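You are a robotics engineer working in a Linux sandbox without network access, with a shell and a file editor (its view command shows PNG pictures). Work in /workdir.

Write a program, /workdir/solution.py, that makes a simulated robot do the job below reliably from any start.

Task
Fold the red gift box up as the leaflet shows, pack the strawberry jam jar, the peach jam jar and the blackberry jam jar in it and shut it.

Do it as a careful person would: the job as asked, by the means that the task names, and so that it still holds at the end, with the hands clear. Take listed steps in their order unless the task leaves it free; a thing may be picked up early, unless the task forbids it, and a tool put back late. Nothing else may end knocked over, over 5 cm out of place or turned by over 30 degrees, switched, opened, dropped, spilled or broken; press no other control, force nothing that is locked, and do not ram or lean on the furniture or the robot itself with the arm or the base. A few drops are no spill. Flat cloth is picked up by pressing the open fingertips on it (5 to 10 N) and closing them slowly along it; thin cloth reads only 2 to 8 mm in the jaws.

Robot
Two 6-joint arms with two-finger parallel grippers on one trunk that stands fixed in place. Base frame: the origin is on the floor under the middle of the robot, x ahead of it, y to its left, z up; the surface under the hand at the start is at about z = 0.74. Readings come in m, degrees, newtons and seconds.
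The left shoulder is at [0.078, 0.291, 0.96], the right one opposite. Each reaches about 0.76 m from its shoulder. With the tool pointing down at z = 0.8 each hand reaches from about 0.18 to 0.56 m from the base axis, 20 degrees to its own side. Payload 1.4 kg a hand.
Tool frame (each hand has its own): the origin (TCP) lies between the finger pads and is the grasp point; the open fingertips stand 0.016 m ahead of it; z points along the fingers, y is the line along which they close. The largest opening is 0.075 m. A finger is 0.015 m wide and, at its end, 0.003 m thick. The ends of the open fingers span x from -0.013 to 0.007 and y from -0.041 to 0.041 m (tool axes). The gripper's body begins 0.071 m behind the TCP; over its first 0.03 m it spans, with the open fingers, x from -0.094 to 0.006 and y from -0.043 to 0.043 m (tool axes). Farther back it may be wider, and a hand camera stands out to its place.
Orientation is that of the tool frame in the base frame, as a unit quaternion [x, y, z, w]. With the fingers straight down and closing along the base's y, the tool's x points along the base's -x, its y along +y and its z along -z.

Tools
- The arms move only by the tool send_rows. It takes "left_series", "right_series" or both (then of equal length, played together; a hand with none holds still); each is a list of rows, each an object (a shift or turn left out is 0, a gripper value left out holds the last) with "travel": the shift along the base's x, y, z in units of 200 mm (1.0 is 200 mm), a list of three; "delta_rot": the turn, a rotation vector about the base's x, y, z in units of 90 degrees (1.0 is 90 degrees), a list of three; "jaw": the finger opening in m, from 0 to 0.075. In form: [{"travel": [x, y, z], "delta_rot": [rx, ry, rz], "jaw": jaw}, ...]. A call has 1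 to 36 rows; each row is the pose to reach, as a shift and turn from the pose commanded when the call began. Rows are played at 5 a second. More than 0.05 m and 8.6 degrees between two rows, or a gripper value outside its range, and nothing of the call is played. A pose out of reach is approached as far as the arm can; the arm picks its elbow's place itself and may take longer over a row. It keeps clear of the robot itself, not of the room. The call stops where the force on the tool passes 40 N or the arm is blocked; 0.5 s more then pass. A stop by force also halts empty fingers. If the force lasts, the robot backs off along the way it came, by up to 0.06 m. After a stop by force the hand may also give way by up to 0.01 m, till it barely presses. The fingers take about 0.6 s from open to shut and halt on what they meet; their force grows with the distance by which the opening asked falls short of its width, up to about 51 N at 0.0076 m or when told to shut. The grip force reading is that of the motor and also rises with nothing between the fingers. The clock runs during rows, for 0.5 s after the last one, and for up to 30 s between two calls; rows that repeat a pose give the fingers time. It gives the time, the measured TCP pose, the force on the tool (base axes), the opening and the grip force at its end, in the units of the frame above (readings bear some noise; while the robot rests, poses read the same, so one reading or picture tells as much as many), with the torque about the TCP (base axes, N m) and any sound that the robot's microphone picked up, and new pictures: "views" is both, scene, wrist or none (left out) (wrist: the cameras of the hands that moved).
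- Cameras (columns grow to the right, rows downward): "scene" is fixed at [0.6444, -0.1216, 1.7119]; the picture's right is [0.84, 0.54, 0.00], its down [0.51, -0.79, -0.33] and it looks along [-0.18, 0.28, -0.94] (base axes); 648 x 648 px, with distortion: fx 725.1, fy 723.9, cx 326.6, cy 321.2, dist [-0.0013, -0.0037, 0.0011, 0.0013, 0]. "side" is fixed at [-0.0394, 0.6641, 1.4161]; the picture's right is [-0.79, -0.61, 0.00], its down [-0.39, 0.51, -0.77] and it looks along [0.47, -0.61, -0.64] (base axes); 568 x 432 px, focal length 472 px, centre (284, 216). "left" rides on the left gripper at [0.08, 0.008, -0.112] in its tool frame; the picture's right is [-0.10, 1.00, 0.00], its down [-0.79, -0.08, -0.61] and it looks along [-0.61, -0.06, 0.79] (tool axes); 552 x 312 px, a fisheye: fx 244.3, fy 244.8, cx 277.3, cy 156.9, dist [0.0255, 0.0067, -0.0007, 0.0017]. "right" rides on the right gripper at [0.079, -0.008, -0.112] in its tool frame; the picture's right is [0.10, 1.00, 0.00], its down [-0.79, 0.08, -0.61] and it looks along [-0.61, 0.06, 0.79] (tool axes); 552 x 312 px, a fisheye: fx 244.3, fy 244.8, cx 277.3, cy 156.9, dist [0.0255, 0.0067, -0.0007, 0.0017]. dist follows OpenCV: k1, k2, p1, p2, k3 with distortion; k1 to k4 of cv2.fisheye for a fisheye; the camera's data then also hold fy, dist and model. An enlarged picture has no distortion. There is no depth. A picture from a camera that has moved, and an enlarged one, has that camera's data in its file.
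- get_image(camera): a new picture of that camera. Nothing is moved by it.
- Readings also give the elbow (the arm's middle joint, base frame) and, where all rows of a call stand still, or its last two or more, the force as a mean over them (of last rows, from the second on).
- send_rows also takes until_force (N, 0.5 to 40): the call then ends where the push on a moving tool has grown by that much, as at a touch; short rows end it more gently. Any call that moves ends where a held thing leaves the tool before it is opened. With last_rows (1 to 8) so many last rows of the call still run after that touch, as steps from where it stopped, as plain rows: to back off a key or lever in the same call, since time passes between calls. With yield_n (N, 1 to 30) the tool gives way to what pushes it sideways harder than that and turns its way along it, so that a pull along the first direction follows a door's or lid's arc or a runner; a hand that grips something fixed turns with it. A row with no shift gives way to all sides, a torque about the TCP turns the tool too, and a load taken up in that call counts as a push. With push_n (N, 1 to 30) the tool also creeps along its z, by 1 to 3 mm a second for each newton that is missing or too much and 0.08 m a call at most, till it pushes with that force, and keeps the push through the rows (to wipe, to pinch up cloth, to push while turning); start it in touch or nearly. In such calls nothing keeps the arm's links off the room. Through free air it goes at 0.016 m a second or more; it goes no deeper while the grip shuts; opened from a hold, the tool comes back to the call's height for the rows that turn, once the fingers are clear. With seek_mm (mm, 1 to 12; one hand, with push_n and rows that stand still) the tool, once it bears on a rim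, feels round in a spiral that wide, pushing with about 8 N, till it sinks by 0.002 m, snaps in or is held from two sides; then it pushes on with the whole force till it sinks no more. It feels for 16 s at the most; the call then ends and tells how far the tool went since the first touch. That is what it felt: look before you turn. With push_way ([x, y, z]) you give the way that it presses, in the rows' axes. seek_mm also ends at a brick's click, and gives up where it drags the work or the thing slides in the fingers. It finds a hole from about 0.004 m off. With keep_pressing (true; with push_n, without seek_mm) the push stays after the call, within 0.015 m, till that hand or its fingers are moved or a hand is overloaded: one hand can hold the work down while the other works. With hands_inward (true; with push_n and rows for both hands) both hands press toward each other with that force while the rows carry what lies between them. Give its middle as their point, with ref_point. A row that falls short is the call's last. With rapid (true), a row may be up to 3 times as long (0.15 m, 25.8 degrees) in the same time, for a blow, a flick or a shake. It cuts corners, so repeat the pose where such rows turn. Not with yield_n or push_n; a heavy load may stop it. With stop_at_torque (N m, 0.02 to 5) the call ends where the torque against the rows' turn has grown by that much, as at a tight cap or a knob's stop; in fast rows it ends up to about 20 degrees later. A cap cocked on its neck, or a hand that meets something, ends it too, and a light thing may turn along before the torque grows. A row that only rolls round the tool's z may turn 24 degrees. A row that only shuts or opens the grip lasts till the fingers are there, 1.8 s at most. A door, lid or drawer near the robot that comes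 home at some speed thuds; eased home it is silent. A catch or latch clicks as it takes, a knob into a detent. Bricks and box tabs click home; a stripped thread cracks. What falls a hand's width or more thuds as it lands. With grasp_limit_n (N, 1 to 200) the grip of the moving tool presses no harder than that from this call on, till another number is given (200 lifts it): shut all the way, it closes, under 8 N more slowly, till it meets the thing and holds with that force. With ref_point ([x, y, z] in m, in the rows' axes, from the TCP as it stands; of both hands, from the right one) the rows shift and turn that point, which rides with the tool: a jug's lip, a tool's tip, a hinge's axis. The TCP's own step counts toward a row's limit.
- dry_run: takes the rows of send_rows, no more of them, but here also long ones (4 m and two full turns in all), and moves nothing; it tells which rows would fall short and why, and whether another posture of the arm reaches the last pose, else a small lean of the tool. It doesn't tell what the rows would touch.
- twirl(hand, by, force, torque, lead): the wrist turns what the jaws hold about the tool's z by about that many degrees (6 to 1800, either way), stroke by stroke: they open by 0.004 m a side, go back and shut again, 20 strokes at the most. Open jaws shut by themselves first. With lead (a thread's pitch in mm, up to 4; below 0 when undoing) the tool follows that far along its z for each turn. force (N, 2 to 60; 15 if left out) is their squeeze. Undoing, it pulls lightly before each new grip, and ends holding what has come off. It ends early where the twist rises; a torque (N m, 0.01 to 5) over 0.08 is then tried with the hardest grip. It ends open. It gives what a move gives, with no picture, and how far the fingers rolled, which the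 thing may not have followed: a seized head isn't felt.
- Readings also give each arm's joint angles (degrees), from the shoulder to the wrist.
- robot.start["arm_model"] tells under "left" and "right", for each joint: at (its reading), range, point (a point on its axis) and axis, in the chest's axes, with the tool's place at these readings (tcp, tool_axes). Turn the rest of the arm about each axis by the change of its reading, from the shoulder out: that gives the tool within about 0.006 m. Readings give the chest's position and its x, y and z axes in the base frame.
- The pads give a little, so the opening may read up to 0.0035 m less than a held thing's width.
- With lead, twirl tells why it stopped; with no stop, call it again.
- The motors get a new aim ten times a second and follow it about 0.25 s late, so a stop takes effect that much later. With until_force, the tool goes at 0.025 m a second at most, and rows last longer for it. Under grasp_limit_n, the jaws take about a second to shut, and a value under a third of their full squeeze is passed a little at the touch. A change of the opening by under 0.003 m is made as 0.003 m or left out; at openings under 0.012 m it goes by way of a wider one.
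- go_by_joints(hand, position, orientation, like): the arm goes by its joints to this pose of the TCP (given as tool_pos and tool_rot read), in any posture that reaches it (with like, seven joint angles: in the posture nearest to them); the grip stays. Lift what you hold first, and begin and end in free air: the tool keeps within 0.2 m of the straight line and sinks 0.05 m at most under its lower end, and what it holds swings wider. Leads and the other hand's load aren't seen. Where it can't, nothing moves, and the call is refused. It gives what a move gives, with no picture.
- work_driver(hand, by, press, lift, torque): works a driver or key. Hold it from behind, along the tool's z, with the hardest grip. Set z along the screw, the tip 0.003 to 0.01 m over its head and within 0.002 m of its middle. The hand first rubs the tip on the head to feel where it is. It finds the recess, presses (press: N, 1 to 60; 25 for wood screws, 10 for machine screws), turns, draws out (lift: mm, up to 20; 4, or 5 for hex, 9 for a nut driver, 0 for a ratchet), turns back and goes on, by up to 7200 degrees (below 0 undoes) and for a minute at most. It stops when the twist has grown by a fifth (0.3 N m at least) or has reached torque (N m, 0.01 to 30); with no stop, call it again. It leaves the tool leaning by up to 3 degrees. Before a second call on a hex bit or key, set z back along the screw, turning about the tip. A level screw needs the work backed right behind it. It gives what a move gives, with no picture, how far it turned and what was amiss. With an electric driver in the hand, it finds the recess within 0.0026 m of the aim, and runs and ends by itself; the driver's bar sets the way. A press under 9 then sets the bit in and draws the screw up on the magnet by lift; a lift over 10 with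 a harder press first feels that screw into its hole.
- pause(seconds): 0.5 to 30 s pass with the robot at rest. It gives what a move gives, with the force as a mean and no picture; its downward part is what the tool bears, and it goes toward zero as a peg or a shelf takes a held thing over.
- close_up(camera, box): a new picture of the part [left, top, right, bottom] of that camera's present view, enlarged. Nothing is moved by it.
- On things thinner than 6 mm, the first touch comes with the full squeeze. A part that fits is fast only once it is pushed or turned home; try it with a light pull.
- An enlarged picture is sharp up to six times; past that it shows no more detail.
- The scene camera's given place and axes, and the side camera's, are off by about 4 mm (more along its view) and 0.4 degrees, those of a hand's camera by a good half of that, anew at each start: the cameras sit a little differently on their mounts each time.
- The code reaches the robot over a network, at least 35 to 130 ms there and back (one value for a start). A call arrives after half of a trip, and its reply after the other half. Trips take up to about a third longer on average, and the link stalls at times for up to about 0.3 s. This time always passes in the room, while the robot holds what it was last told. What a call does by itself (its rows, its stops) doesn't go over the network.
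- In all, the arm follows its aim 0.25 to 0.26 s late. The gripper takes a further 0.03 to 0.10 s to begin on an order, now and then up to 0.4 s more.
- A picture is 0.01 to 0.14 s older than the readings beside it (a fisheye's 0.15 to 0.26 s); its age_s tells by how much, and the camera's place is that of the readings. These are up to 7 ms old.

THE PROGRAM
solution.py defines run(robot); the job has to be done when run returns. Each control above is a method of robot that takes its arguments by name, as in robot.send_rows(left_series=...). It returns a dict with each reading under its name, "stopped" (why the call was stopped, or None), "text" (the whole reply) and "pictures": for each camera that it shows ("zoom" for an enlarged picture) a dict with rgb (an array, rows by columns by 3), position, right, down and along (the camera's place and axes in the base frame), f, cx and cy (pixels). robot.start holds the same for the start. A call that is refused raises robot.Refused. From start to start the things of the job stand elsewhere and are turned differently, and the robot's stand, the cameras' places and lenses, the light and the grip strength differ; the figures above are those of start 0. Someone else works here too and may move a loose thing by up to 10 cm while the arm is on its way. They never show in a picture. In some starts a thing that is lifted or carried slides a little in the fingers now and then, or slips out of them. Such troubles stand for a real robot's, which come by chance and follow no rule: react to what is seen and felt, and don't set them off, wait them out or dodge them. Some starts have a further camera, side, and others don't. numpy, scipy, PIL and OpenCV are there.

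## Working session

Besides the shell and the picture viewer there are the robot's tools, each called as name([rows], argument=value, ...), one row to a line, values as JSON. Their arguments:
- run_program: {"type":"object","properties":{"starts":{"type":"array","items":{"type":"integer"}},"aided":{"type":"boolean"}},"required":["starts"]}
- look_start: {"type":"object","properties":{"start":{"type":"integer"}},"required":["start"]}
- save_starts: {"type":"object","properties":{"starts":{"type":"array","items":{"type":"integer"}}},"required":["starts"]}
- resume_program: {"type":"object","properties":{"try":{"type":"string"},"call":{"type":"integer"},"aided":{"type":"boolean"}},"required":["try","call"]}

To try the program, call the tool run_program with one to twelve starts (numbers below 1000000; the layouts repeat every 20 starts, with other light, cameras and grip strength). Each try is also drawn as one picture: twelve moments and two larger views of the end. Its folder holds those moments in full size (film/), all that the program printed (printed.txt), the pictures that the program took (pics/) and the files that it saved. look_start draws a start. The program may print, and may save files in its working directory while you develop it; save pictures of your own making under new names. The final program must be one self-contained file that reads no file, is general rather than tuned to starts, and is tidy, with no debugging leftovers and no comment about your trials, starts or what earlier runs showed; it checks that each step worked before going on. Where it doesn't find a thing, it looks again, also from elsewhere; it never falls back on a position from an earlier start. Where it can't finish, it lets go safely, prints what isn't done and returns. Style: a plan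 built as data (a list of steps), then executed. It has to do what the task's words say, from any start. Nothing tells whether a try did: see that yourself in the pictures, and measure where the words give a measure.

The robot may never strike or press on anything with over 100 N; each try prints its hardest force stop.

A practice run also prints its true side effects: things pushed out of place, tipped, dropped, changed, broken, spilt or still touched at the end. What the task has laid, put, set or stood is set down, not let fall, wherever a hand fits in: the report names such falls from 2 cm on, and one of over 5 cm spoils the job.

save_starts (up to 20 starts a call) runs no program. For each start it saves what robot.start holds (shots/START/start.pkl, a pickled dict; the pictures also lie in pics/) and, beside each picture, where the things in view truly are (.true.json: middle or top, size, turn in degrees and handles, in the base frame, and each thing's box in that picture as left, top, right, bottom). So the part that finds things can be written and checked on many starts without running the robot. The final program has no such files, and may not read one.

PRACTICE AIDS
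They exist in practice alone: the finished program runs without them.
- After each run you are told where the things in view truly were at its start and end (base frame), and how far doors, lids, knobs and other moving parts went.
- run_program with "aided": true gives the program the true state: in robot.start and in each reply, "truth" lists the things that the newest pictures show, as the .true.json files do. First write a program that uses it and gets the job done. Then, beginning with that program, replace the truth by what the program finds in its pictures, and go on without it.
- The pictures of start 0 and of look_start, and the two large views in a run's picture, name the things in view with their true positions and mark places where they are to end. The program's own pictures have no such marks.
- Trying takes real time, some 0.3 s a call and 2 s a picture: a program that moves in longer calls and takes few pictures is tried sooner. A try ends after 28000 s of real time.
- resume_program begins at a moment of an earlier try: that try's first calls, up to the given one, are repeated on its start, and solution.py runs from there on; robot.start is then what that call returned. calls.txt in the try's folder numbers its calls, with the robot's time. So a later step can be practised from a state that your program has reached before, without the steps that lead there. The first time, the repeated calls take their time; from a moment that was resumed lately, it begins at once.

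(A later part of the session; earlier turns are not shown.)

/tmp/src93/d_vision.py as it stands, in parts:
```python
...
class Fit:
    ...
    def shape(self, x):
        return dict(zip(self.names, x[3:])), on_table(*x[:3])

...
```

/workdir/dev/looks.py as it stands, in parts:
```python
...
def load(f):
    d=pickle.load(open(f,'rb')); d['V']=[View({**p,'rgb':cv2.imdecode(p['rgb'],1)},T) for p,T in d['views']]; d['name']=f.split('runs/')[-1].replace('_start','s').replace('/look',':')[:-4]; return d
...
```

```bash
cd /workdir; cat src/g_job.py; cat dev/aid.py
```

```text
# ---------------------------------------------------------------- the job

# A hold is left by its way_out, or else by backing off; leaves gives the folds after that.
Hold = namedtuple('Hold', 'what way_out leaves', defaults=(None, {}))
Station = namedtuple('Station', 'place angles uses')    # where the box is wanted, its shape, the hands' poses there


def expect(fact, otherwise):
    if not fact:
        raise Trouble(otherwise)


def parking(hand):
    s = 1 if hand == 'left' else -1
    return Aim(pose(lean(X, 0, (-0.6, -0.8 * s)), (230, 540 * s, 980)))


def lookout(hand):
    s = 1 if hand == 'left' else -1
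    return Aim(pose(lean(X, 0, (-0.8, 0.6 * s)), (330, 300 * s, 1010)))


class Job:
    """What the robot knows, and the moves that the steps share.  Aims are given in the box frame."""

    def __init__(self, robot):
        self.robot, self.rig, self.room = robot, Rig(robot), Room()
        self.arms = self.rig.arms
        self.scene, self.scene_fix = robot.start['pictures']['scene'], np.eye(4)
        self.gains = {camera: colour_gains(robot.start['pictures'][camera]) for camera in ('scene', *HANDS)}
        self.B, self.angles = None, dict(FLAT)
        self.seen = {}              # the folds as they last showed in a picture
        self.locked = set()         # the folds that cannot move any more
        self.home = None            # the place of the station last gone to, and where the box was put for it
        self.shunned = []           # places at which an arm turned out to have too little room
        self.holds = {}             # how each hand is holding the box
        self.jar = None             # the jar in the right hand, and the aim at which it was taken
        self.packed = {}            # the middles of the lids of the jars in the box, in the box frame
        self.working = None         # the hand that last went to work
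        self.done = set()           # the steps that have run to their end
        self.so_far_so_good = None  # tells whether what the present step builds on still holds

    # ---- looking

    def arms_in(self, view, hands=HANDS):
        """The pixels that the arms may cover."""
        mask = np.zeros(view.evidence.shape, 'u1')
        for arm in map(self.arms.get, hands):
            for points, radius in zip(arm.body(arm.q, arm.gap), (25, 65)):
                for pixel, sight in zip(view.project(points), points - view.T[:3, 3]):
                    if sight @ view.T[:3, 2] > 0:
                        centre = tuple(int(c) for c in np.clip(pixel, -999, 1999))
                        cv2.circle(mask, centre, int(radius * view.picture['f'] / norm(sight)), 1, -1)
        return mask > 0

    def view(self, camera, box=None):
        """A new picture, or an enlarged part of one."""
        if box:
            return self.view_of(camera, self.robot.close_up(camera=camera, box=box)['pictures']['zoom'])
        return self.view_of(camera, self.robot.get_image(camera=camera)['pictures'][camera])

    def view_of(self, camera, picture):
        """The picture with its colours balanced; what may be an arm is not taken for the table."""
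        arm = self.arms.get(camera)
        picture = {**picture, 'rgb': np.clip(picture['rgb'] * self.gains[camera], 0, 255).round().astype('u1')}
        view = View(picture, arm.camera(arm.q, arm.row.way, arm.row.push) if arm else self.scene_fix @ camera_pose(picture))
        if arm:
            points = hand_points(round(arm.gap))
            y, z = points[:, 1:].T
            for part in (points[(z > -60) & (y < 0)], points[(z > -60) & (y > 0)], points[abs(z + 75) < 15], arm.cargo):
                view.hide(apply(arm.now, part))
        view.doubt(self.arms_in(view, set(HANDS) - {camera}))
        return view

    def close_up(self, points):
        """An enlarged scene picture of these points."""
        whole = View(self.scene, self.scene_fix @ camera_pose(self.scene))
        pixels = whole.project(points)
        half = min(np.ptp(pixels, axis=0).max() / 2 + 14, whole.size.min() / 2 - 1)
        middle = np.clip((pixels.min(0) + pixels.max(0)) / 2, half, whole.size - 1 - half)
        return self.view('scene', [int(edge) for edge in (*(middle - half), *(middle + half))])

    def views_all_round(self):
        """Pictures of the table: from above, then from each free hand, and from above with that hand out of the way."""
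        yield self.view('scene')
        for hand in HANDS:
            if hand not in self.holds:
                self.travel(hand, lookout(hand))
                yield self.view(hand)
                self.travel(hand, parking(hand))
                yield self.view('scene')

    def fit_at(self, place, *more_views):
        views = [self.close_up(surface(self.angles, on_table(*place))), *more_views]
        if self.working and not self.arms[self.working].row.push.any():
            views.append(self.view(self.working))
        clamped = {hold.what for hand, hold in self.holds.items() if self.arms[hand].row.push.any()} & {'front'}
        doubts = {name: 2 if name in self.locked | clamped else 10 for name in self.angles}
        former = {name: self.seen.get(name, 0) for name, angle in self.angles.items()
                  if abs(angle - self.seen.get(name, 0)) > 12 and doubts[name] > 2}
        fit = Fit(views, place, self.angles, doubts, former)
        if apart(fit.B, on_table(*place))[0] > 12:
            fit = Fit(views, place_of(fit.B), self.angles, doubts, former)
        return fit

    def look(self):
        """See where the box is and how far its panels are folded; search for it if it is not where it was."""
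        last = None if self.B is None else place_of(self.B)
        fit, views = last is not None and self.fit_at(last), self.views_all_round()
        while not fit or fit.share < 0.58:
            view = next(views, None)
            expect(view, 'the box is not in sight')
            fit = self.fit_at(search_box(view, self.angles, last), *[view] * view.is_on_hand)
        self.B, self.angles = fit.B, fit.angles
        self.seen.update({name: angle for name, angle in fit.angles.items() if fit.doubts[name] < 7})

    def note_jar(self, name, top):
        """Remember where a jar's lid is: a jar in the box goes where the box goes."""
        inside = apply(inv(self.B), top)
        if self.locked and (abs(inside[:2]) < [82, 45]).all():
            self.packed[name] = inside
        else:
            self.room.jars[name] = top

    def forget_jar(self, name):
        """Gives where the jar was thought to be, or None."""
        return apply(self.B, self.packed.pop(name)) if name in self.packed else self.room.jars.pop(name, None)

    def look_for_jar(self, name):
        """Search the table for a jar."""
        self.forget_jar(name)
        for view in self.views_all_round():
            top = find_lid(view, name, np.array([420, 0, TABLE + 4 + JAR_HEIGHT]), 550)
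            if top is not None:
                closer = find_lid(self.close_up(top + [[70, 70, 0], [-70, -70, 0], [70, -70, 0], [-70, 70, 0]]), name, top, 45)
                if closer is not None or view.is_on_hand:
                    return self.note_jar(name, top if closer is None else closer)
        raise Trouble(f'the {name} jam jar is not in sight')

    # ---- moving

    def tool(self, hand):
        return inv(self.B) @ self.arms[hand].now

    def move(self, hand, aims, **options):
        return self.rig.move(hand, [placed(self.B, aim) for aim in aims], **options)

    def travel(self, hand, aim):
        """Go through free air to an aim in the base frame."""
        arm = self.arms[hand]
        q = arm.posture(aim.T)
        if q is None:
            raise Cramped(f'out of the {hand} arm\'s reach')
        if OTHER[hand] not in self.holds and Space(self, hand).from_other_arm(q, arm.gap) < 15:
            self.park(OTHER[hand])
        route = Space(self, hand).route(arm.row.q, arm.solve(aim.T, q), arm.gap)
        limit = {} if aim.jaw is None else {'grasp_limit_n': 200 if aim.jaw else 10}
        self.rig.swing({hand: route}, aim.jaw, **limit)

    def approach(self, hand, aim):
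        """Go to an aim near the box and look; follow the box if it is no longer where it was."""
        self.let_go(hand)
        self.working = hand
        for _ in range(4):
            wanted = placed(self.B, aim)
            self.travel(hand, wanted)
            self.look()
            expect(self.so_far_so_good(), 'the box is not as it was left')
            if apart(wanted.T, self.B @ aim.T)[0] < 12:
                if apart(wanted.T, self.arms[hand].aim)[0] > 12:
                    self.travel(hand, wanted)
                return
        raise Trouble('the box does not stay put')

    def park(self, hand):
        self.let_go(hand)
        if apart(self.arms[hand].aim, parking(hand).T)[0] > 60:
            self.travel(hand, parking(hand))
        if self.working == hand:
            self.working = None

    def pinch(self, hand, force, low=1.2, high=4.2):
        """Shut the fingers, and check that they hold something of about this thickness."""
        gap = self.rig.grip(hand, 0, force, rows=5)
        if gap > low and abs(self.arms[hand].squeeze - min(force, 51)) > 12:
            self.rig.grip(hand, gap + 6)
            gap = self.rig.grip(hand, 0, force, rows=5)
        expect(low < gap < high, f'the {hand} fingers shut to {gap:.1f} mm')

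    def holding(self, hand):
        return self.holds[hand].what if hand in self.holds else None

    def release(self, hand, by=25):
        """Stop pressing, then open the fingers a little."""
        arm = self.arms[hand]
        if arm.row.push.any():
            with suppress(Trouble):
                self.rig.move(hand, [Aim(arm.now)], rest=0)
        if arm.gap > 1:
            wanted = min(arm.gap + by, OPEN)
            expect(self.rig.grip(hand, wanted) > wanted - 5, f'the {hand} fingers do not open')

    def let_go(self, hand):
        """End a hold and draw back."""
        hold = self.holds.pop(hand, None)
        if not hold:
            return
        self.angles.update(hold.leaves)
        if hold.way_out:
            self.move(hand, hold.way_out, speed=10, rest=0, grasp_limit_n=200)
        else:
            self.release(hand)
            self.rig.move(hand, [backed(Aim(self.arms[hand].aim), 55)], speed=14, rest=0)

    def recover(self):
        """Let go of the box, with the working hand first, and see what state it is in."""
        for hand in sorted(HANDS, key=lambda hand: hand != self.working):
            arm = self.arms[hand]
            with suppress(Trouble):
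                if self.jar and hand == 'right':
                    self.rig.move(hand, [Aim(shift(0, 0, max(0, TABLE + 105 - arm.now[2, 3])) @ arm.now)])
                elif hand in self.holds or Space(self, hand).clearance(arm.q, arm.gap) < 10:
                    self.holds.setdefault(hand, Hold('nothing'))
                    self.let_go(hand)
        with suppress(Trouble):
            self.look()

    # ---- where the box is put

    def ease(self, hand, aims):
        """The least room (mm, or degrees of a joint) that an arm has at these aims, box and other arm aside."""
        arm, least = self.arms[hand], np.inf
        for aim in aims:
            q, gap = arm.posture(aim.T), aim.jaw or 0
            if q is None:
                return -99
            points, wrist = apply(aim.T, hand_points(round(gap))[::2]), arm.chain.links(q)[1][3:]
            asked = q + arm.give(q, aim.push)
            least = min(least, arm.chain.margin(q), arm.chain.margin(asked) + 4, arm.chain.from_trunk(asked, gap) + 5,
                        self.room.clearance(points).min() - 3, self.room.clearance(wrist).min() - LINK_RADIUS + 5)
        return least

    def room_for_box(self, B, angles):
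        """How far the box at B is from other things, and from tipping off the table."""
        return min(self.room.clearance(surface(angles, B)[::5]).min(), B[0, 3] - self.room.edge - 35)

    def room_for_work(self, station, B, enough=-np.inf):
        """The least room that box and arms have for a station's work at B; gives up once it is less than enough."""
        least = min(8, self.room_for_box(B, station.angles) * 2 - 16)
        for hand, aim in station.uses:
            if least > enough:
                least = min(least, self.ease(hand, [placed(B, aim)]))
        return least

    def choose_place(self, station):
        """The place nearest to a station's own at which there is room for its work."""
        offsets = np.array(list(product(range(-60, 61, 10), range(-60, 76, 15), (-10, -5, 0, 5, 10))))
        costs = norm(offsets * [0.06, 0.04, 0.25], axis=1)
        for place in self.shunned:
            costs += 8 * (norm((station.place + offsets - place) * [1, 1, 2.6], axis=1) < 25)
        best, best_worth = None, -np.inf
        for k in np.argsort(costs):
            place = station.place + offsets[k]
            worth = self.room_for_work(station, on_table(*place), best_worth + costs[k]) - costs[k]
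            if worth > best_worth:
                best, best_worth = place, worth
            if 8 - costs[k] < best_worth:
                break
        return best

    def carry(self, hand, goal):
        """Slide the box to a place, by the hold that a hand has on it."""
        arm, start = self.arms[hand], place_of(self.B)
        aim = Aim(self.tool(hand) if arm.row.push.any() else inv(self.B) @ arm.aim)

        def way(lead, turn_lead):
            t = np.linspace(0, 1, 13)[:, None]
            return [on_table(*place) for place in start + (goal - start) * (1 - (1 - t) ** [1, lead, turn_lead])]

        def room(places):
            return min(15, *(min(self.room_for_box(B, self.angles), self.ease(hand, [placed(B, aim)]) + 6)
                             for B in places[1:-1]))
        places = max((way(*leads) for leads in ((1, 1), (2, 1), (4, 0.8), (1, 2), (0.7, 3))), key=room)
        try:
            self.rig.move(hand, [placed(shift(0, 0, 2.5) @ B, aim) for B in places] + [placed(places[-1], aim)], speed=15)
        finally:
            self.B = on_table(*place_of(arm.now @ inv(aim.T)))


# ---- development harness: truth instead of pictures, a log of every call, saved states for resuming
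import pickle, os, sys, inspect
TN={'front wall':'front','back wall':'back','lid':'lid','tuck flap':'tuck'}
for e,w in (('L','left'),('R','right')):
    TN.update({f'{w} front ear':'front ear'+e,f'{w} back ear':'back ear'+e,f'{w} lid wing':'wing'+e,f'{w} outer wall':'outer'+e,f'{w} wall top':'top'+e,f'{w} inner wall':'inner'+e})
class Spy:
    def __init__(s,robot):
        s.r=robot; s.start=robot.start; s.Refused=robot.Refused; s.n=0; s.ang={}; s.B=None; s.jars={}; s.z=(0,0); s.clock=0; s.job=None; s.log=open('log.txt','w'); s.shown={}; s.k=0; s.step=0; s.D=None; s.fresh={}; s.see(robot.start)
    def see(s,r):
        s.clock=r.get('clock',s.clock)
        for t in r.get('truth',[]):
            n=t['name']
            if n=='red gift box': s.B0=on_table(t['centre'][0]*1e3,t['centre'][1]*1e3,t['yaw']); s.B=None if s.D is None else s.D@s.B0; s.z=(t['centre'][2]*1e3-741,t['tilt'])
            elif n[13:] in TN: s.ang[TN[n[13:]]]=t['now']; s.fresh[TN[n[13:]]]=s.n
            elif 'jam' in n and s.D is not None: s.jars[n.split()[0]]=(apply(s.D,np.array(t['centre'])*1e3+JAR_HEIGHT/2*Z),t['tilt'])
    def __getattr__(s,name):
        f=getattr(s.r,name)
        def call(**k):
            r=f(**k); s.n+=1; s.see(r); s.last=r
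            odd={x:r[x] for x in r if not x.startswith(('left_','right_','chest','arm_m')) and x not in ('text','clock','pictures','truth','stops so far') and 'joints allow' not in x and r[x]}
            if odd: s.say('   !!',str(odd)[:230])
            return r
        return call
    def say(s,*a): print(*a,file=s.log,flush=True)
    def report(s,hands):
        if any(f.function=='calibrate' for f in inspect.stack(0)): return
        job=s.job; st=[f for f in inspect.stack(0)[2:] if f.function not in ('move','play','<module>','run','main','_run_code','_run_module_as_main','swing','grip','perform','_perform','work_through','go')]
        name='/'.join(f.function for f in st[:2][::-1]); i=lambda v:','.join('%.0f'%x for x in v); out=[f'{s.n} {s.clock:.0f}s {name}']
        B=s.B if s.B is not None else job.B
        if B is not None and job.B is not None:
            for h in hands:
                a=job.arms[h]; out.append(f"{h[0]}({i(apply(inv(B)@a.now,TIP))}) e({i(B[:3,:3].T@(apply(a.now,TIP)-apply(a.aim,TIP)))}) g{a.gap:.1f}"+(f" S{s.last[h+'_grasp_force']:.0f}" if a.gap>a.row.jaw+2 else '')+(f" r({i(B[:3,:3].T@w)})" if abs(w:=turn_of(a.now[:3,:3]@a.aim[:3,:3].T)).max()>2.5 else ''))
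            for k,v in s.ang.items():
                if abs(v-s.shown.get(k,0))>0.9: out.append(f'{k.replace(" ","")}={v:.0f}'); s.shown[k]=v
            d=np.r_[place_of(inv(job.B)@B),s.z]
            if abs(d).max()>1.6: out.append('box '+i(d))
            for k,(p,t) in s.jars.items():
                if norm(p-s.shown.get(k,p))>1.5: out.append(f'{k[:5]}({i(apply(inv(B),p))})t{t}')
                if k not in s.shown or norm(p-s.shown[k])>1.5: s.shown[k]=p
        s.say(*out)
def spy_on(job):
    spy=job.robot; spy.job=job
_play=Rig.play
def play(self,plans,*a,**k):
    try: return _play(self,plans,*a,**k)
    finally: self.robot.report(list(plans))
Rig.play=play
SAVE=True
_Job=Job.__init__
def job_init(s,robot): _Job(s,robot); getattr(robot,"r",robot).job=s
Job.__init__=job_init
_Fit=Fit.__init__
def fit_init(self,views,place,angles,doubts,former): self.given=(place,dict(angles),doubts,former); _Fit(self,views,place,angles,doubts,former); Fit.last=self
Fit.__init__=fit_init
_look=Job.look
def look(job):
    spy=job.robot; n=spy.n
    try: _look(job)
    finally:
        F=Fit.last
        if spy.D is None and job.B is not None: spy.D=job.B@inv(spy.B0); spy.B=job.B
        if spy.B is not None:
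            e=place_of(inv(spy.B)@F.B); bad={k:v-spy.ang.get(k,0) for k,v in F.angles.items() if spy.fresh.get(k,0)>n and abs(v-spy.ang.get(k,0))>(12 if k[:3] in ('top','inn') and 'top'+k[-1] in F.angles else 6)}
            odd=bad or abs(e).max()>3 or F.share<.64 or spy.n-n>2
            if odd: spy.say('   LOOK',spy.n,e.round(1),'%.2f'%F.share,*[f'{k}:{spy.ang.get(k,0):.0f}{v:+.0f}' for k,v in bad.items()],'calls',spy.n-n)
            if SAVE and (odd or len(job.angles)>2): pickle.dump(dict(views=[({**v.picture,'rgb':cv2.imencode('.jpg',v.picture['rgb'],[cv2.IMWRITE_JPEG_QUALITY,97,cv2.IMWRITE_JPEG_SAMPLING_FACTOR,cv2.IMWRITE_JPEG_SAMPLING_FACTOR_444])[1]},v.T) for v in F.views],guess=F.given,masks=[np.packbits(v.evidence!=0) for v in F.views],B=spy.B,ang=dict(spy.ang),fresh=[k for k in spy.ang if spy.fresh.get(k,0)>n],jars=dict(spy.jars),step=spy.step),open('look%03d.pkl'%spy.n,'wb'))
Job.look=look
_find_lid=find_lid
def find_lid(view,name,around,reach):
    p=_find_lid(view,name,around,reach); spy=SPY[0]
    if name in spy.jars: spy.say('   LID',name,reach,view.picture.get('model'),None if p is None else (p-spy.jars[name][0]).round(1))
    return p
SPY=[None]; STOP=[]
class Halt(BaseException): pass
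_perform=perform
def perform(job,step):
    spy=job.robot; spy.job=job; SPY[0]=spy
    if any(w in step.what if isinstance(w,str) else w==spy.step for w in STOP): raise Halt
    spy.say('##',spy.step,step.what,job.B is not None and place_of(job.B).round())
    def action(*a):
        try: step.action(*a)
        except Trouble as t:
            import traceback; where='/'.join(f'{f.name}' for f in traceback.extract_tb(t.__traceback__)[1:]); spy.say('TROUBLE',t,where); snap(job,'trouble'); raise
    _perform(job,step._replace(action=action))
    if not is_finished(job,step): spy.say('UNFINISHED',{k:round(v) for k,v in job.angles.items()})
    if spy.step>0 or 'left' in step.what: mark(job)
def go(job,first=0):
    try:
        for k in range(first,len(PLAN)):
            job.robot.step=k
            if left:=work_through(job,PLAN[k]): job.robot.say('GIVE UP'); return give_up(job,left[:1])
        job.robot.say('FINISHED'); print('finished')
    except Halt: pass
    finally: snap(job,'end',half=130)
def snap(job,name,camera='scene',half=190):
    spy=job.robot; spy.k+=1; v=View(spy.get_image(camera=camera)['pictures'][camera]); rgb=v.picture['rgb']
    if half and job.B is not None:
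        u=v.project(apply(job.B,[[0,20,50]]))[0]; w=half*v.picture['f']/norm(v.T[:3,3]-job.B[:3,3]); size=np.array(rgb.shape[1::-1])-1
        rgb=spy.close_up(camera=camera,box=[int(x) for x in (*np.clip(u-w,0,size),*np.clip(u+w,0,size))])['pictures']['zoom']['rgb']
    cv2.imwrite(f'p{spy.n:03d}_{name}_{camera}.png',rgb[...,::-1])
def key(r): return '/workdir/dev/state/n%.1f_%.0f.pkl'%(r['clock'],sum(r['left_joint angles'])+sum(r['right_joint angles']))
def pack(x):
    if isinstance(x,tuple) and hasattr(x,'_fields'): return ('NT',type(x).__name__,[pack(v) for v in x])
    if isinstance(x,dict): return {k:pack(v) for k,v in x.items()}
    return [pack(v) for v in x] if isinstance(x,list) else x
def unpack(x):
    if isinstance(x,tuple) and len(x)==3 and isinstance(x[0],str) and x[0]=='NT': return globals()[x[1]](*list(map(unpack,x[2]))[:len(globals()[x[1]]._fields)])
    if isinstance(x,dict): return {k:unpack(v) for k,v in x.items()}
    return [unpack(v) for v in x] if isinstance(x,list) else x
def mark(job,name=''):
    spy=job.robot; r=spy.pause(seconds=0.5)
    arms={h:{**a.__dict__,'chain':a.chain.__dict__} for h,a in job.arms.items()}
    d=dict(job={k:v for k,v in job.__dict__.items() if k not in ('robot','rig','room','arms','so_far_so_good')},room=job.room.__dict__,arms=arms,rig={k:v for k,v in job.rig.__dict__.items() if k not in ('robot','arms')},spy={k:getattr(spy,k) for k in 'n ang B B0 D jars shown step'.split()})
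    pickle.dump(pack(d),open(key(r),'wb')); spy.say('MARK',name,spy.n,r['clock'])
def restore(robot,file=None):
    spy=Spy(robot); d=unpack(pickle.load(open(file or key(robot.start),'rb'))); spy.__dict__.update(d['spy'])
    spy.start=pickle.load(open('/workdir/shots/10/start.pkl','rb')); job=Job(spy); job.__dict__.update(d['job']); job.room.__dict__.update(d['room']); job.rig.__dict__.update(d['rig'])
    for h,a in job.arms.items():
        x=d['arms'][h]; a.chain.__dict__.update(x.pop('chain')); a.__dict__.update(x); a.__dict__.setdefault('squeeze',0)
    spy.job=job; SPY[0]=spy; job.so_far_so_good=lambda:True; return job
```

```bash
cd /workdir; for d in runs/093_start* runs/092_start*; do echo "== $d"; awk '/## 5 roll the right/{f=1;n=0} f&&/roll_side|let_go|travel/{print; n++} n>=6{exit}' $d/log.txt | cut -c1-170; done
```

```text
== runs/093_start200
350 688s approach/let_go r(146,50,131) e(-0,1,-1) g39.6 back=89 box 1,2,-1,2,2
351 692s approach/travel r(134,-23,101) e(3,-1,-3) g74.6 box 1,2,-1,2,2
354 696s build_side/roll_side r(114,-5,30) e(-0,-1,-1) g74.6 box 0,1,0,2,2
355 699s build_side/roll_side r(80,-6,81) e(1,-3,-5) g74.7 outerR=83 backearR=89 box 0,1,0,2,2
356 701s build_side/roll_side r(85,-8,61) e(1,-4,-6) g46.0 outerR=85 box -1,-0,0,2,1
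357 704s build_side/roll_side r(73,-10,52) e(-2,-6,-3) g46.0 outerR=90 topR=71 innerR=30 box -1,-0,0,2,1
== runs/093_start201
384 737s approach/let_go r(147,48,131) e(-0,1,-1) g40.0 back=89 lid=3 box 1,2,-0,1,1
385 741s approach/travel r(131,-23,95) e(-1,-0,-0) g75.1 box 1,2,-0,1,1
388 744s build_side/roll_side r(117,-4,23) e(1,-0,1) g75.1 frontearR=104
389 748s build_side/roll_side r(80,-6,81) e(-0,-3,-4) g75.1 frontearR=93 outerR=84 backearR=89 box -0,1,0,2,1
390 750s build_side/roll_side r(84,-10,59) e(0,-6,-8) g46.4 innerR=21
391 753s build_side/roll_side r(73,-12,50) e(-1,-8,-5) g45.5 outerR=88 topR=73 innerR=32
== runs/093_start202
358 659s approach/let_go r(145,51,132) e(1,1,-0) g40.0 box 3,1,-1,1,0
359 663s approach/travel r(129,-22,101) e(1,-2,-3) g74.9 box 3,2,-1,1,0
362 666s build_side/roll_side r(113,-5,29) e(1,-2,-3) g74.9 outerR=27 box 2,1,-1,1,0
363 670s build_side/roll_side r(90,-6,75) e(8,-1,-10) g75.2 r(-0,-3,0) outerR=68 topR=36 innerR=22 box -2,2,0,0,0
364 672s build_side/roll_side r(112,-4,52) e(13,-2,-15) g57.6 S52 r(-1,-3,0) outerR=35 topR=-11 innerR=113 box -15,-0,-1,0,0
TROUBLE the inner wall does not roll over build_side/roll_side/expect
== runs/093_start203
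379 750s approach/let_go r(148,50,132) e(-0,1,-0) g39.8 back=89 box -1,2,-0,0,0
380 755s approach/travel r(133,-23,102) e(0,-2,-1) g74.6 box -1,2,-0,0,0
383 758s build_side/roll_side r(116,-5,29) e(0,-2,-0) g74.6
384 761s build_side/roll_side r(82,-4,81) e(1,-2,-4) g74.8 outerR=83 backearR=89
385 764s build_side/roll_side r(86,-8,60) e(1,-4,-7) g46.1 outerR=85 innerR=18
386 766s build_side/roll_side r(73,-11,51) e(-2,-5,-4) g46.2 outerR=90 topR=70 innerR=30 backearR=90
== runs/093_start204
367 686s approach/let_go r(147,49,131) e(0,1,-1) g39.6 back=88 lid=5
368 690s approach/travel r(133,-24,96) e(2,-3,-2) g74.7
371 693s build_side/roll_side r(115,-4,25) e(-0,-0,1) g74.6 frontearR=90
372 697s build_side/roll_side r(79,-5,82) e(0,-2,-3) g74.7 outerR=84 backearR=89
373 699s build_side/roll_side r(84,-9,59) e(1,-5,-8) g46.0
374 702s build_side/roll_side r(72,-10,52) e(-1,-6,-4) g46.1 outerR=89 topR=73 innerR=28
== runs/093_start205
365 674s approach/let_go r(146,50,133) e(-0,1,1) g40.0 lid=2 box 1,2,-1,0,0
366 679s approach/travel r(133,-23,95) e(0,-2,-1) g75.1 box 1,2,-1,0,0
369 682s build_side/roll_side r(117,-4,24) e(-0,-1,0) g75.1 frontearR=105
370 686s build_side/roll_side r(83,-5,82) e(3,-2,-3) g75.1 frontearR=92 outerR=80 backearR=88 wingR=-1
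371 688s build_side/roll_side r(86,-11,59) e(2,-7,-8) g46.6 outerR=82
372 690s build_side/roll_side r(72,-12,50) e(-2,-7,-6) g46.6 outerR=89 innerR=30 topR=72 backearR=89
== runs/093_start206
364 675s approach/let_go r(146,49,132) e(-0,0,-1) g39.5 back=89 lid=2 box 1,2,-0,1,0
365 680s approach/travel r(133,-24,95) e(2,-3,-2) g74.6 box 1,2,-0,1,0
368 683s build_side/roll_side r(115,-3,23) e(-0,-0,1) g74.6 frontearR=90
369 687s build_side/roll_side r(79,-2,83) e(-1,-2,-3) g74.6 topL=81 outerR=86 backearR=89
370 689s build_side/roll_side r(84,-8,59) e(0,-5,-7) g46.0
371 691s build_side/roll_side r(72,-10,50) e(-2,-6,-5) g46.0 outerR=90 topR=72 innerR=29
== runs/093_start207
385 728s approach/let_go r(146,51,132) e(-0,1,-0) g39.8 back=88 lid=4
386 733s approach/travel r(134,-21,96) e(2,-1,-1) g74.8
389 736s build_side/roll_side r(114,-2,24) e(-1,-0,1) g74.8 outerR=18 frontearR=90
390 740s build_side/roll_side r(79,-4,83) e(0,-2,-2) g74.8 backearR=89 outerR=84
391 742s build_side/roll_side r(84,-7,58) e(1,-4,-8) g46.4
392 744s build_side/roll_side r(72,-9,50) e(-1,-5,-5) g45.6 outerR=89 topR=70 innerR=32
== runs/093_start208
367 698s approach/let_go r(147,49,131) e(-0,1,-2) g40.2 back=89
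368 703s approach/travel r(133,-22,102) e(3,-1,-2) g75.0
371 706s build_side/roll_side r(116,-4,29) e(1,-1,-0) g75.0
372 710s build_side/roll_side r(81,-4,82) e(1,-2,-3) g75.0 outerR=82 backearR=89
373 712s build_side/roll_side r(84,-8,60) e(0,-4,-7) g46.4 outerR=85
374 714s build_side/roll_side r(72,-10,52) e(-2,-6,-3) g46.4 innerR=29 outerR=90 topR=70
== runs/093_start209
376 729s approach/let_go r(147,47,131) e(-1,-0,-1) g40.5 back=89 lid=2 box 0,2,-0,0,0
377 733s approach/travel r(135,-24,96) e(2,-2,-0) g75.0 box 0,2,-0,0,0
380 736s build_side/roll_side r(117,-2,24) e(-0,2,1) g75.0 frontearR=90
381 740s build_side/roll_side r(81,-6,83) e(0,-2,-2) g75.0 outerR=84 backearR=89
382 742s build_side/roll_side r(86,-11,60) e(1,-5,-7) g46.4
383 744s build_side/roll_side r(73,-11,52) e(-2,-5,-3) g46.4 innerR=35 topR=62 outerR=90
== runs/093_start210
376 738s approach/let_go r(146,49,129) e(-0,-1,-4) g40.1 back=88 box 1,2,-1,1,0
378 744s approach/travel r(132,-20,98) e(1,1,-0) g75.1 box 1,2,-1,1,0
381 747s build_side/roll_side r(115,-4,26) e(0,-1,-1) g75.1
382 750s build_side/roll_side r(79,-5,81) e(0,-2,-4) g75.1 outerR=85 backearR=89
383 752s build_side/roll_side r(84,-8,60) e(0,-3,-7) g46.2
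384 755s build_side/roll_side r(73,-10,51) e(-1,-5,-4) g46.2 outerR=89 topR=72 innerR=28
== runs/093_start211
381 705s approach/let_go r(147,47,130) e(1,0,-2) g40.0 back=89 box 2,3,-0,1,0
382 710s approach/travel r(131,-24,95) e(0,-1,-0) g75.0 box 2,3,-0,1,0
385 713s build_side/roll_side r(117,-3,23) e(1,0,0) g75.0 frontearR=102
386 717s build_side/roll_side r(79,-4,82) e(-1,-3,-4) g75.0 backearR=89 outerR=83 frontearR=92 box 0,-1,0,2,1
387 719s build_side/roll_side r(84,-9,58) e(-0,-6,-9) g46.5
388 721s build_side/roll_side r(72,-11,50) e(-2,-7,-6) g45.5 outerR=89 topR=72 innerR=31
== runs/092_start20
353 698s approach/let_go r(147,50,131) e(-1,1,-1) g39.8
354 703s approach/travel r(133,-22,104) e(2,-1,-1) g74.9
357 706s build_side/roll_side r(116,-4,28) e(0,-2,-1) g74.9
358 710s build_side/roll_side r(82,-5,80) e(1,-3,-5) g74.9 outerR=83
359 712s build_side/roll_side r(86,-7,60) e(1,-4,-7) g46.4 outerR=85
360 714s build_side/roll_side r(73,-9,52) e(-2,-5,-3) g46.4 outerR=90 topR=69 innerR=29
== runs/092_start22
375 685s approach/let_go r(146,50,132) e(-1,1,-0) g40.0 back=89
376 689s approach/travel r(132,-21,103) e(1,-1,-2) g74.7
379 692s build_side/roll_side r(115,-4,31) e(1,-1,-1) g74.7
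380 696s build_side/roll_side r(80,-5,83) e(0,-3,-2) g74.7 outerR=86 backearR=89
381 698s build_side/roll_side r(85,-7,60) e(1,-4,-7) g46.2
382 700s build_side/roll_side r(74,-8,52) e(-1,-4,-4) g46.2 outerR=90 topR=69 innerR=30
== runs/092_start26
430 776s approach/let_go r(146,51,132) e(-0,1,-1) g40.3 back=88
431 780s approach/travel r(133,-20,102) e(2,-1,-1) g74.9
437 784s build_side/roll_side r(113,-2,31) e(-0,-0,-0) g74.9
438 788s build_side/roll_side r(81,-2,83) e(1,-2,-2) g74.9 outerR=81 backearR=88 box -1,-1,-1,2,1
439 790s build_side/roll_side r(84,-6,61) e(-1,-5,-6) g46.4 outerR=85
440 792s build_side/roll_side r(71,-7,51) e(-3,-6,-4) g45.4 outerR=90 backearR=90 topR=71 innerR=30
== runs/092_start27
385 721s approach/let_go r(146,50,131) e(-1,0,-2) g39.7 back=89 lid=3
386 726s approach/travel r(134,-20,96) e(1,-0,-1) g74.7
389 729s build_side/roll_side r(115,-3,23) e(-1,-1,-0) g74.7
390 732s build_side/roll_side r(81,-5,82) e(1,-3,-3) g75.0 backearR=88 outerR=82 box 0,0,-0,2,1
391 734s build_side/roll_side r(85,-8,60) e(1,-4,-7) g46.2 outerR=83 frontearR=90
392 737s build_side/roll_side r(72,-10,50) e(-1,-6,-5) g46.2 outerR=89 topR=73 innerR=28
== runs/092_start28
370 703s approach/let_go r(147,48,131) e(-1,0,-2) g39.6 back=89 lid=2
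371 708s approach/travel r(133,-23,97) e(1,-1,-0) g74.6
374 711s build_side/roll_side r(115,-3,24) e(-1,0,1) g74.6
375 714s build_side/roll_side r(82,-4,82) e(2,-2,-3) g74.9 outerR=81 backearR=88
376 716s build_side/roll_side r(86,-8,58) e(2,-5,-8) g46.2
377 719s build_side/roll_side r(73,-10,51) e(-1,-6,-4) g46.2 outerR=88 topR=72 innerR=29
== runs/092_start30
383 739s approach/let_go r(147,49,128) e(-0,-1,-5) g40.3 back=89
385 745s approach/travel r(133,-21,95) e(1,-1,-0) g75.0
388 748s build_side/roll_side r(115,-2,24) e(-2,1,1) g75.0
389 752s build_side/roll_side r(81,-4,81) e(0,-2,-4) g75.0 outerR=83 backearR=89
390 754s build_side/roll_side r(86,-9,59) e(2,-5,-7) g46.2 outerR=82
391 756s build_side/roll_side r(71,-10,53) e(-3,-5,-2) g46.2 innerR=30 outerR=90 topR=68
== runs/092_start31
== runs/092_start32
360 684s approach/let_go r(145,51,131) e(-1,-1,-2) g40.0 back=88 lid=3
361 689s approach/travel r(134,-19,94) e(3,-2,-3) g75.0
364 692s build_side/roll_side r(116,-3,22) e(-0,-2,-1) g75.0 frontearR=104
365 695s build_side/roll_side r(81,-3,80) e(1,-2,-5) g75.0 frontearR=92 outerR=81 backearR=88
366 697s build_side/roll_side r(85,-5,60) e(0,-3,-7) g46.2 outerR=83
367 700s build_side/roll_side r(72,-8,52) e(-2,-5,-3) g46.2 outerR=88 topR=70 innerR=30
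== runs/092_start33
354 657s approach/let_go r(147,50,129) e(0,-1,-4) g40.3 back=89 lid=1 box 1,-3,0,0,0
355 662s approach/travel r(133,-22,94) e(0,-4,-2) g74.9 box 1,-3,0,1,0
358 664s build_side/roll_side r(115,1,24) e(-1,2,2) g74.9 frontearR=90
359 668s build_side/roll_side r(79,-1,82) e(-0,-2,-3) g74.9 outerR=84
360 670s build_side/roll_side r(85,-4,60) e(1,-3,-7) g46.2
361 673s build_side/roll_side r(72,-6,51) e(-2,-6,-4) g46.2 outerR=89 topR=70 innerR=31 box -0,-3,-1,0,0
== runs/092_start36
443 830s approach/let_go r(145,49,128) e(0,-1,-4) g39.6 back=89 box 2,2,-1,1,0
445 836s approach/travel r(130,-21,94) e(-2,0,-2) g74.7 box 2,2,-1,1,0
448 839s build_side/roll_side r(115,-3,24) e(-1,0,1) g74.7 frontearR=90
449 843s build_side/roll_side r(80,-4,82) e(1,-2,-3) g74.7 outerR=82 topL=80 box 1,1,-0,2,1
450 845s build_side/roll_side r(85,-10,58) e(1,-6,-9) g46.2
451 847s build_side/roll_side r(71,-10,50) e(-1,-6,-5) g46.2 outerR=89 topR=68 innerR=33
== runs/092_start37
404 759s approach/let_go r(148,46,129) e(-1,-2,-3) g39.8 back=89
405 763s approach/travel r(133,-21,95) e(-1,-0,-1) g74.8
408 766s build_side/roll_side r(116,-4,25) e(-0,-1,1) g74.8 frontearR=90
409 770s build_side/roll_side r(81,-5,81) e(1,-3,-5) g74.8 outerR=82 backearR=89 box -0,-1,0,2,1
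410 772s build_side/roll_side r(87,-9,58) e(2,-6,-9) g46.0
411 774s build_side/roll_side r(73,-10,50) e(-2,-6,-5) g46.2 outerR=89 topR=70 innerR=31
== runs/092_start38
401 763s approach/let_go r(145,52,131) e(-1,2,-1) g40.3 back=88 lid=2
402 768s approach/travel r(132,-22,96) e(1,-2,-1) g75.1
405 770s build_side/roll_side r(115,-1,24) e(-1,1,-0) g75.1 frontearR=91
406 774s build_side/roll_side r(79,-3,83) e(-1,-2,-2) g75.1 outerR=84 backearR=89 box -0,-1,-0,2,1
407 776s build_side/roll_side r(85,-7,60) e(1,-4,-6) g46.4
408 779s build_side/roll_side r(72,-8,52) e(-2,-5,-3) g46.4 outerR=88 topR=71 innerR=28
```

```bash
cd /workdir; ls runs/093_start202/ | head -100; cat src/c_box.py
```

```text
calls.txt
film
film.png
log.txt
look191.pkl
look195.pkl
look211.pkl
look215.pkl
look232.pkl
look237.pkl
look244.pkl
look249.pkl
look253.pkl
look258.pkl
look262.pkl
look275.pkl
look281.pkl
look286.pkl
look293.pkl
look298.pkl
look302.pkl
look307.pkl
look311.pkl
look324.pkl
look332.pkl
look339.pkl
look361.pkl
look372.pkl
look377.pkl
look384.pkl
look417.pkl
look424.pkl
look431.pkl
look456.pkl
look462.pkl
look471.pkl
look475.pkl
look483.pkl
look491.pkl
look498.pkl
look529.pkl
look534.pkl
look545.pkl
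look548.pkl
look554.pkl
look558.pkl
look569.pkl
look573.pkl
look584.pkl
look588.pkl
look596.pkl
look599.pkl
p366_trouble_scene.png
p411_trouble_scene.png
p450_trouble_scene.png
p468_trouble_scene.png
p523_trouble_scene.png
p550_trouble_scene.png
p566_trouble_scene.png
p581_trouble_scene.png
p593_trouble_scene.png
p602_end_scene.png
pics
printed.txt
solution.py
# ---------------------------------------------------------------- the box

Panel = namedtuple('Panel', 'parent crease axis outline')
END = {-1: 'L', 1: 'R'}
HAND_AT = {-1: 'left', 1: 'right'}
CARD = 3.0


def cut_blank():
    """The panels of the flat blank, each after the one that it hangs on."""
    def across(half):
        return half + [(-x, y) for x, y in half[::-1] if x]

    def along(half):
        return half + [(x, -y) for x, y in half[::-1]]
    panels = {
        'base': (None, (0, 0), X, across([(90.7, -46.6), (90.7, 46.6)])),
        'front': ('base', (0, -46.6), -X,
                  across([(0, -93.4), (5.4, -95), (9.3, -99), (11, -104.2), (87.5, -104.2), (87.5, -46.6)])),
        'back': ('base', (0, 46.6), X, across([(87.5, 46.6), (87.5, 104.4)])),
        'lid': ('back', (0, 104.4), X, across([(80, 104.4), (80, 194.6)])),
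        'tuck': ('lid', (0, 194.6), X,
                 across([(74.6, 194.6), (74.6, 223), (73, 231.8), (68.3, 238.8), (61.3, 243.6), (52.4, 245.2)]))}
    ear = [(87.4, 49.8), (125.4, 49.8), (129.4, 53.9), (129.4, 86.5), (104.6, 101.1), (87.4, 102.2)]
    wing = [(79.4, 107.2), (87, 108.6), (95.5, 112.2), (103.5, 117.8), (112, 125.5), (120, 134.5),
            (127.9, 145.2), (127.9, 170.2), (79.4, 187.3)]
    for e, end in END.items():
        for name, parent, crease, outline in (
                ('front ear', 'front', 87.4, [(x, -y) for x, y in ear]),
                ('back ear', 'back', 87.4, ear),
                ('wing', 'lid', 79.4, wing),
                ('outer', 'base', 90.7, along([(90.7, 46.8), (96, 47.8), (149.2, 47.8)])),
                ('top', 'outer' + end, 149.2, along([(149.2, 43.7), (155.7, 43.7)])),
                ('inner', 'top' + end, 155.7, along([(155.7, 43.7), (211, 40.7), (211, 10), (214, 8.2)]))):
            panels[name + end] = (parent, (e * crease, 0), -e * Y, [(e * x, y) for x, y in outline])
    for name, (parent, crease, axis, outline) in panels.items():
        anticlockwise = int(np.sign(cv2.contourArea(np.array(outline, 'f4'), True)))
        panels[name] = Panel(parent, np.r_[crease, CARD / 2], axis,
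                             np.array([(*p, CARD / 2) for p in outline[::anticlockwise]]))
    return panels


def fill(outline, step=5):
    """Points all over a panel."""
    low, high = outline.min(0), outline.max(0)
    contour = outline[:, :2].astype('f4')
    grid = [(x, y, CARD / 2) for x in np.arange(low[0], high[0], step) for y in np.arange(low[1], high[1], step)
            if cv2.pointPolygonTest(contour, (float(x), float(y)), False) > 0]
    return np.vstack([polyline([*outline, outline[0]], step), *grid])


def stretches():
    """The rims of the panels, and of the label outside the lid, in short pieces.

    Each comes with its panel's number, whether it is cut and not creased, and whether it is the label's.
    """
    for number, (name, panel) in enumerate(PANELS.items()):
        creases = [p for other, p in PANELS.items() if p.parent and name in (other, p.parent)]
        for outline in [panel.outline] + [LABEL] * (name == 'lid'):
            rim = polyline([*outline, outline[0]], 7)
            for ends in np.stack([rim[:-1], rim[1:]], 1):
                cut = all(norm(np.cross(ends - p.crease, p.axis)) > 0.2 for p in creases)
                yield ends, number, cut, outline is LABEL


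PANELS = cut_blank()
LABEL = np.array([(x, 149.5 + y, CARD / 2) for x, y in (
    (48, -21), (44, -25.3), (-44, -25.3), (-48, -21), (-48, 21), (-44, 25.3), (44, 25.3), (48, 21))])
FACES = {name: fill(panel.outline) for name, panel in PANELS.items()}
RIM, OWNER, CUT, PRINTED = map(np.array, zip(*stretches()))
FLAT = {}       # the angles of the folds, by panel; one that is left out is flat


def frames(angles, B=np.eye(4)):
    """For each panel, the move that takes it from the flat blank to where it is."""
    out = {}
    for name, panel in PANELS.items():
        R = rot(panel.axis, angles.get(name, 0))
        out[name] = out.get(panel.parent, B) @ pose(R, panel.crease - R @ panel.crease)
    return out


def surface(angles, B=np.eye(4)):
    return np.vstack([apply(T, FACES[name]) for name, T in frames(angles, B).items()])


def lineage(name):
    return [name] + lineage(PANELS[name].parent) if name else []


def slope_of(name, angles):
    return sum(angles.get(panel, 0) for panel in lineage(name))


def face(name, angles):
    """A panel's crease, its direction away from the crease and its inner normal, in the box frame."""
    panel, T = PANELS[name], frames(angles)[name]
    return apply(T, panel.crease), T[:3, :3] @ np.cross(Z, panel.axis), T[:3, 2]
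```

```bash
cd /workdir; cat dev/looks.py | head -60; cat dev/pre.py; cat dev/st.py; cat > /tmp/v.py <<'E'
import pickle,cv2,numpy as np,sys
d=pickle.load(open('/workdir/runs/093_start202/look361.pkl','rb'))
ims=[cv2.imdecode(v[0]['rgb'],1)[...,::-1] for v in d['views']]
print([i.shape for i in ims], d['ang'], d['guess'])
a=cv2.imread('/workdir/runs/093_start202/p366_trouble_scene.png')
h=600
ims=[cv2.resize(i,(int(i.shape[1]*h/i.shape[0]),h)) for i in ims+[a]]
cv2.imwrite('/tmp/v.png',np.hstack(ims))
E
python3 /tmp/v.py
```

```text
# saved looks: load(), outline(), sheet()
import glob,os,pickle
def load(f):
    d=pickle.load(open(f,'rb')); d['V']=[View({**p,'rgb':cv2.imdecode(p['rgb'],1)},T) for p,T in d['views']]; d['name']=f.split('runs/')[-1].replace('_start','s').replace('/look',':')[:-4]; return d
def outline(view,B,ang,img=None,color=(0,255,0),names=None):
    img=view.picture['rgb'].copy() if img is None else img
    for n,T in frames(ang,B).items():
        if names is None or n in names: cv2.polylines(img,[np.clip(view.project(apply(T,polyline([*PANELS[n].outline,PANELS[n].outline[0]],8)))*8,-2e4,2e4).astype('i4')],False,color,1,cv2.LINE_AA,3)
    return img
def ev(view): return np.stack([(view.evidence>0)*255,(view.evidence<0)*200,(view.evidence==0)*120],-1).astype('u1')
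def sheet(imgs,file,h=330,cols=4):
    imgs=[cv2.resize(i,(int(i.shape[1]*h/i.shape[0]),h),interpolation=cv2.INTER_AREA) for i in imgs]; rows=[np.hstack(imgs[k:k+cols]) for k in range(0,len(imgs),cols)]; w=max(r.shape[1] for r in rows)
    cv2.imwrite(file,np.vstack([np.pad(r,((0,0),(0,w-r.shape[1]),(0,0))) for r in rows])[...,::-1])
def pic(f):
    j=json.load(open(f+'.json')); j['rgb']=cv2.imread(f+'.png')[...,::-1].copy(); return j
def marks(view,F,reach=2):
    img=view.picture['rgb'].copy(); panels,ends,normals=view.borders(frames(F.angles,F.B))
    if len(ends):
        seen,found,vis=view.find_borders(ends,normals,round(reach*(1.7 if view.picture.get('model')=='fisheye' else 1))); u=view.project(ends.mean(1)); m=abs(((u-seen)*normals).sum(1))
        for p,f,v,x in zip(u,found,vis,m): cv2.circle(img,tuple(int(c) for c in p.round()),2,(0,255,0) if f and x<1 else (255,255,0) if f else (0,0,255) if v else (255,255,255),-1)
    return img
import pickle,glob,time,sys,json,os
exec(''.join(open(f).read() for f in sorted(glob.glob('/workdir/src/[a-y]_*.py')))); exec(open('/workdir/dev/looks.py').read())
np.set_printoptions(precision=1,suppress=True,linewidth=200)
def things(k,cam='scene'): return {t['name']:t for f in glob.glob(f'/workdir/shots/{k}/pics/*{cam}.true.json') for t in json.load(open(f))['things']}
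# offline: job=state(clock) restores a marked state
exec(open('/workdir/dev/pre.py').read())
_src=open('/workdir/dev/aid.py').read(); exec(_src[_src.index('def pack('):_src.index('def mark(')])
def state(clock):
    f=sorted(glob.glob('/workdir/dev/state/n%s*pkl'%clock),key=os.path.getmtime)[-1]; d=unpack(pickle.load(open(f,'rb')))
    class R: start=pickle.load(open('/workdir/shots/10/start.pkl','rb')); Refused=KeyboardInterrupt
    job=Job(R); job.__dict__.update(d['job']); job.room.__dict__.update(d['room']); job.rig.__dict__.update(d['rig']); job.truth=d['spy']
    for h,a in job.arms.items():
        x=d['arms'][h]; a.chain.__dict__.update(x.pop('chain')); a.__dict__.update(x)
    return job
[(648, 648, 3), (312, 552, 3)] {'front': 88.3, 'front earL': 89.4, 'outerL': 89.6, 'topL': 80.8, 'innerL': 99.6, 'front earR': 92.2, 'back earL': 89.4, 'back': 88.2, 'outerR': 27.5, 'topR': 42.6, 'back earR': 86.0, 'innerR': 18.6, 'wingR': 0.5, 'lid': 4.0, 'wingL': -1.4, 'tuck': 19.7} (array([388.31949739, 201.09745937, -89.07783393]), {'front': 89, 'tuck': np.float64(18.77725936279128), 'back': 89, 'lid': 0, 'innerR': np.float64(0.33799814593458544), 'innerL': 96, 'back earR': np.float64(92.34666926957095), 'front earR': np.float64(93.39516675809013), 'outerR': np.float64(26.72866070378889), 'topR': np.float64(59.681531893493705), 'back earL': 90, 'front earL': 90, 'outerL': 90, 'topL': 84}, {'front': 2, 'tuck': 10, 'back': 2, 'lid': 10, 'innerR': 10, 'innerL': 2, 'back earR': 10, 'front earR': 10, 'outerR': 10, 'topR': 10, 'back earL': 2, 'front earL': 2, 'outerL': 2, 'topL': 2}, {})
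```

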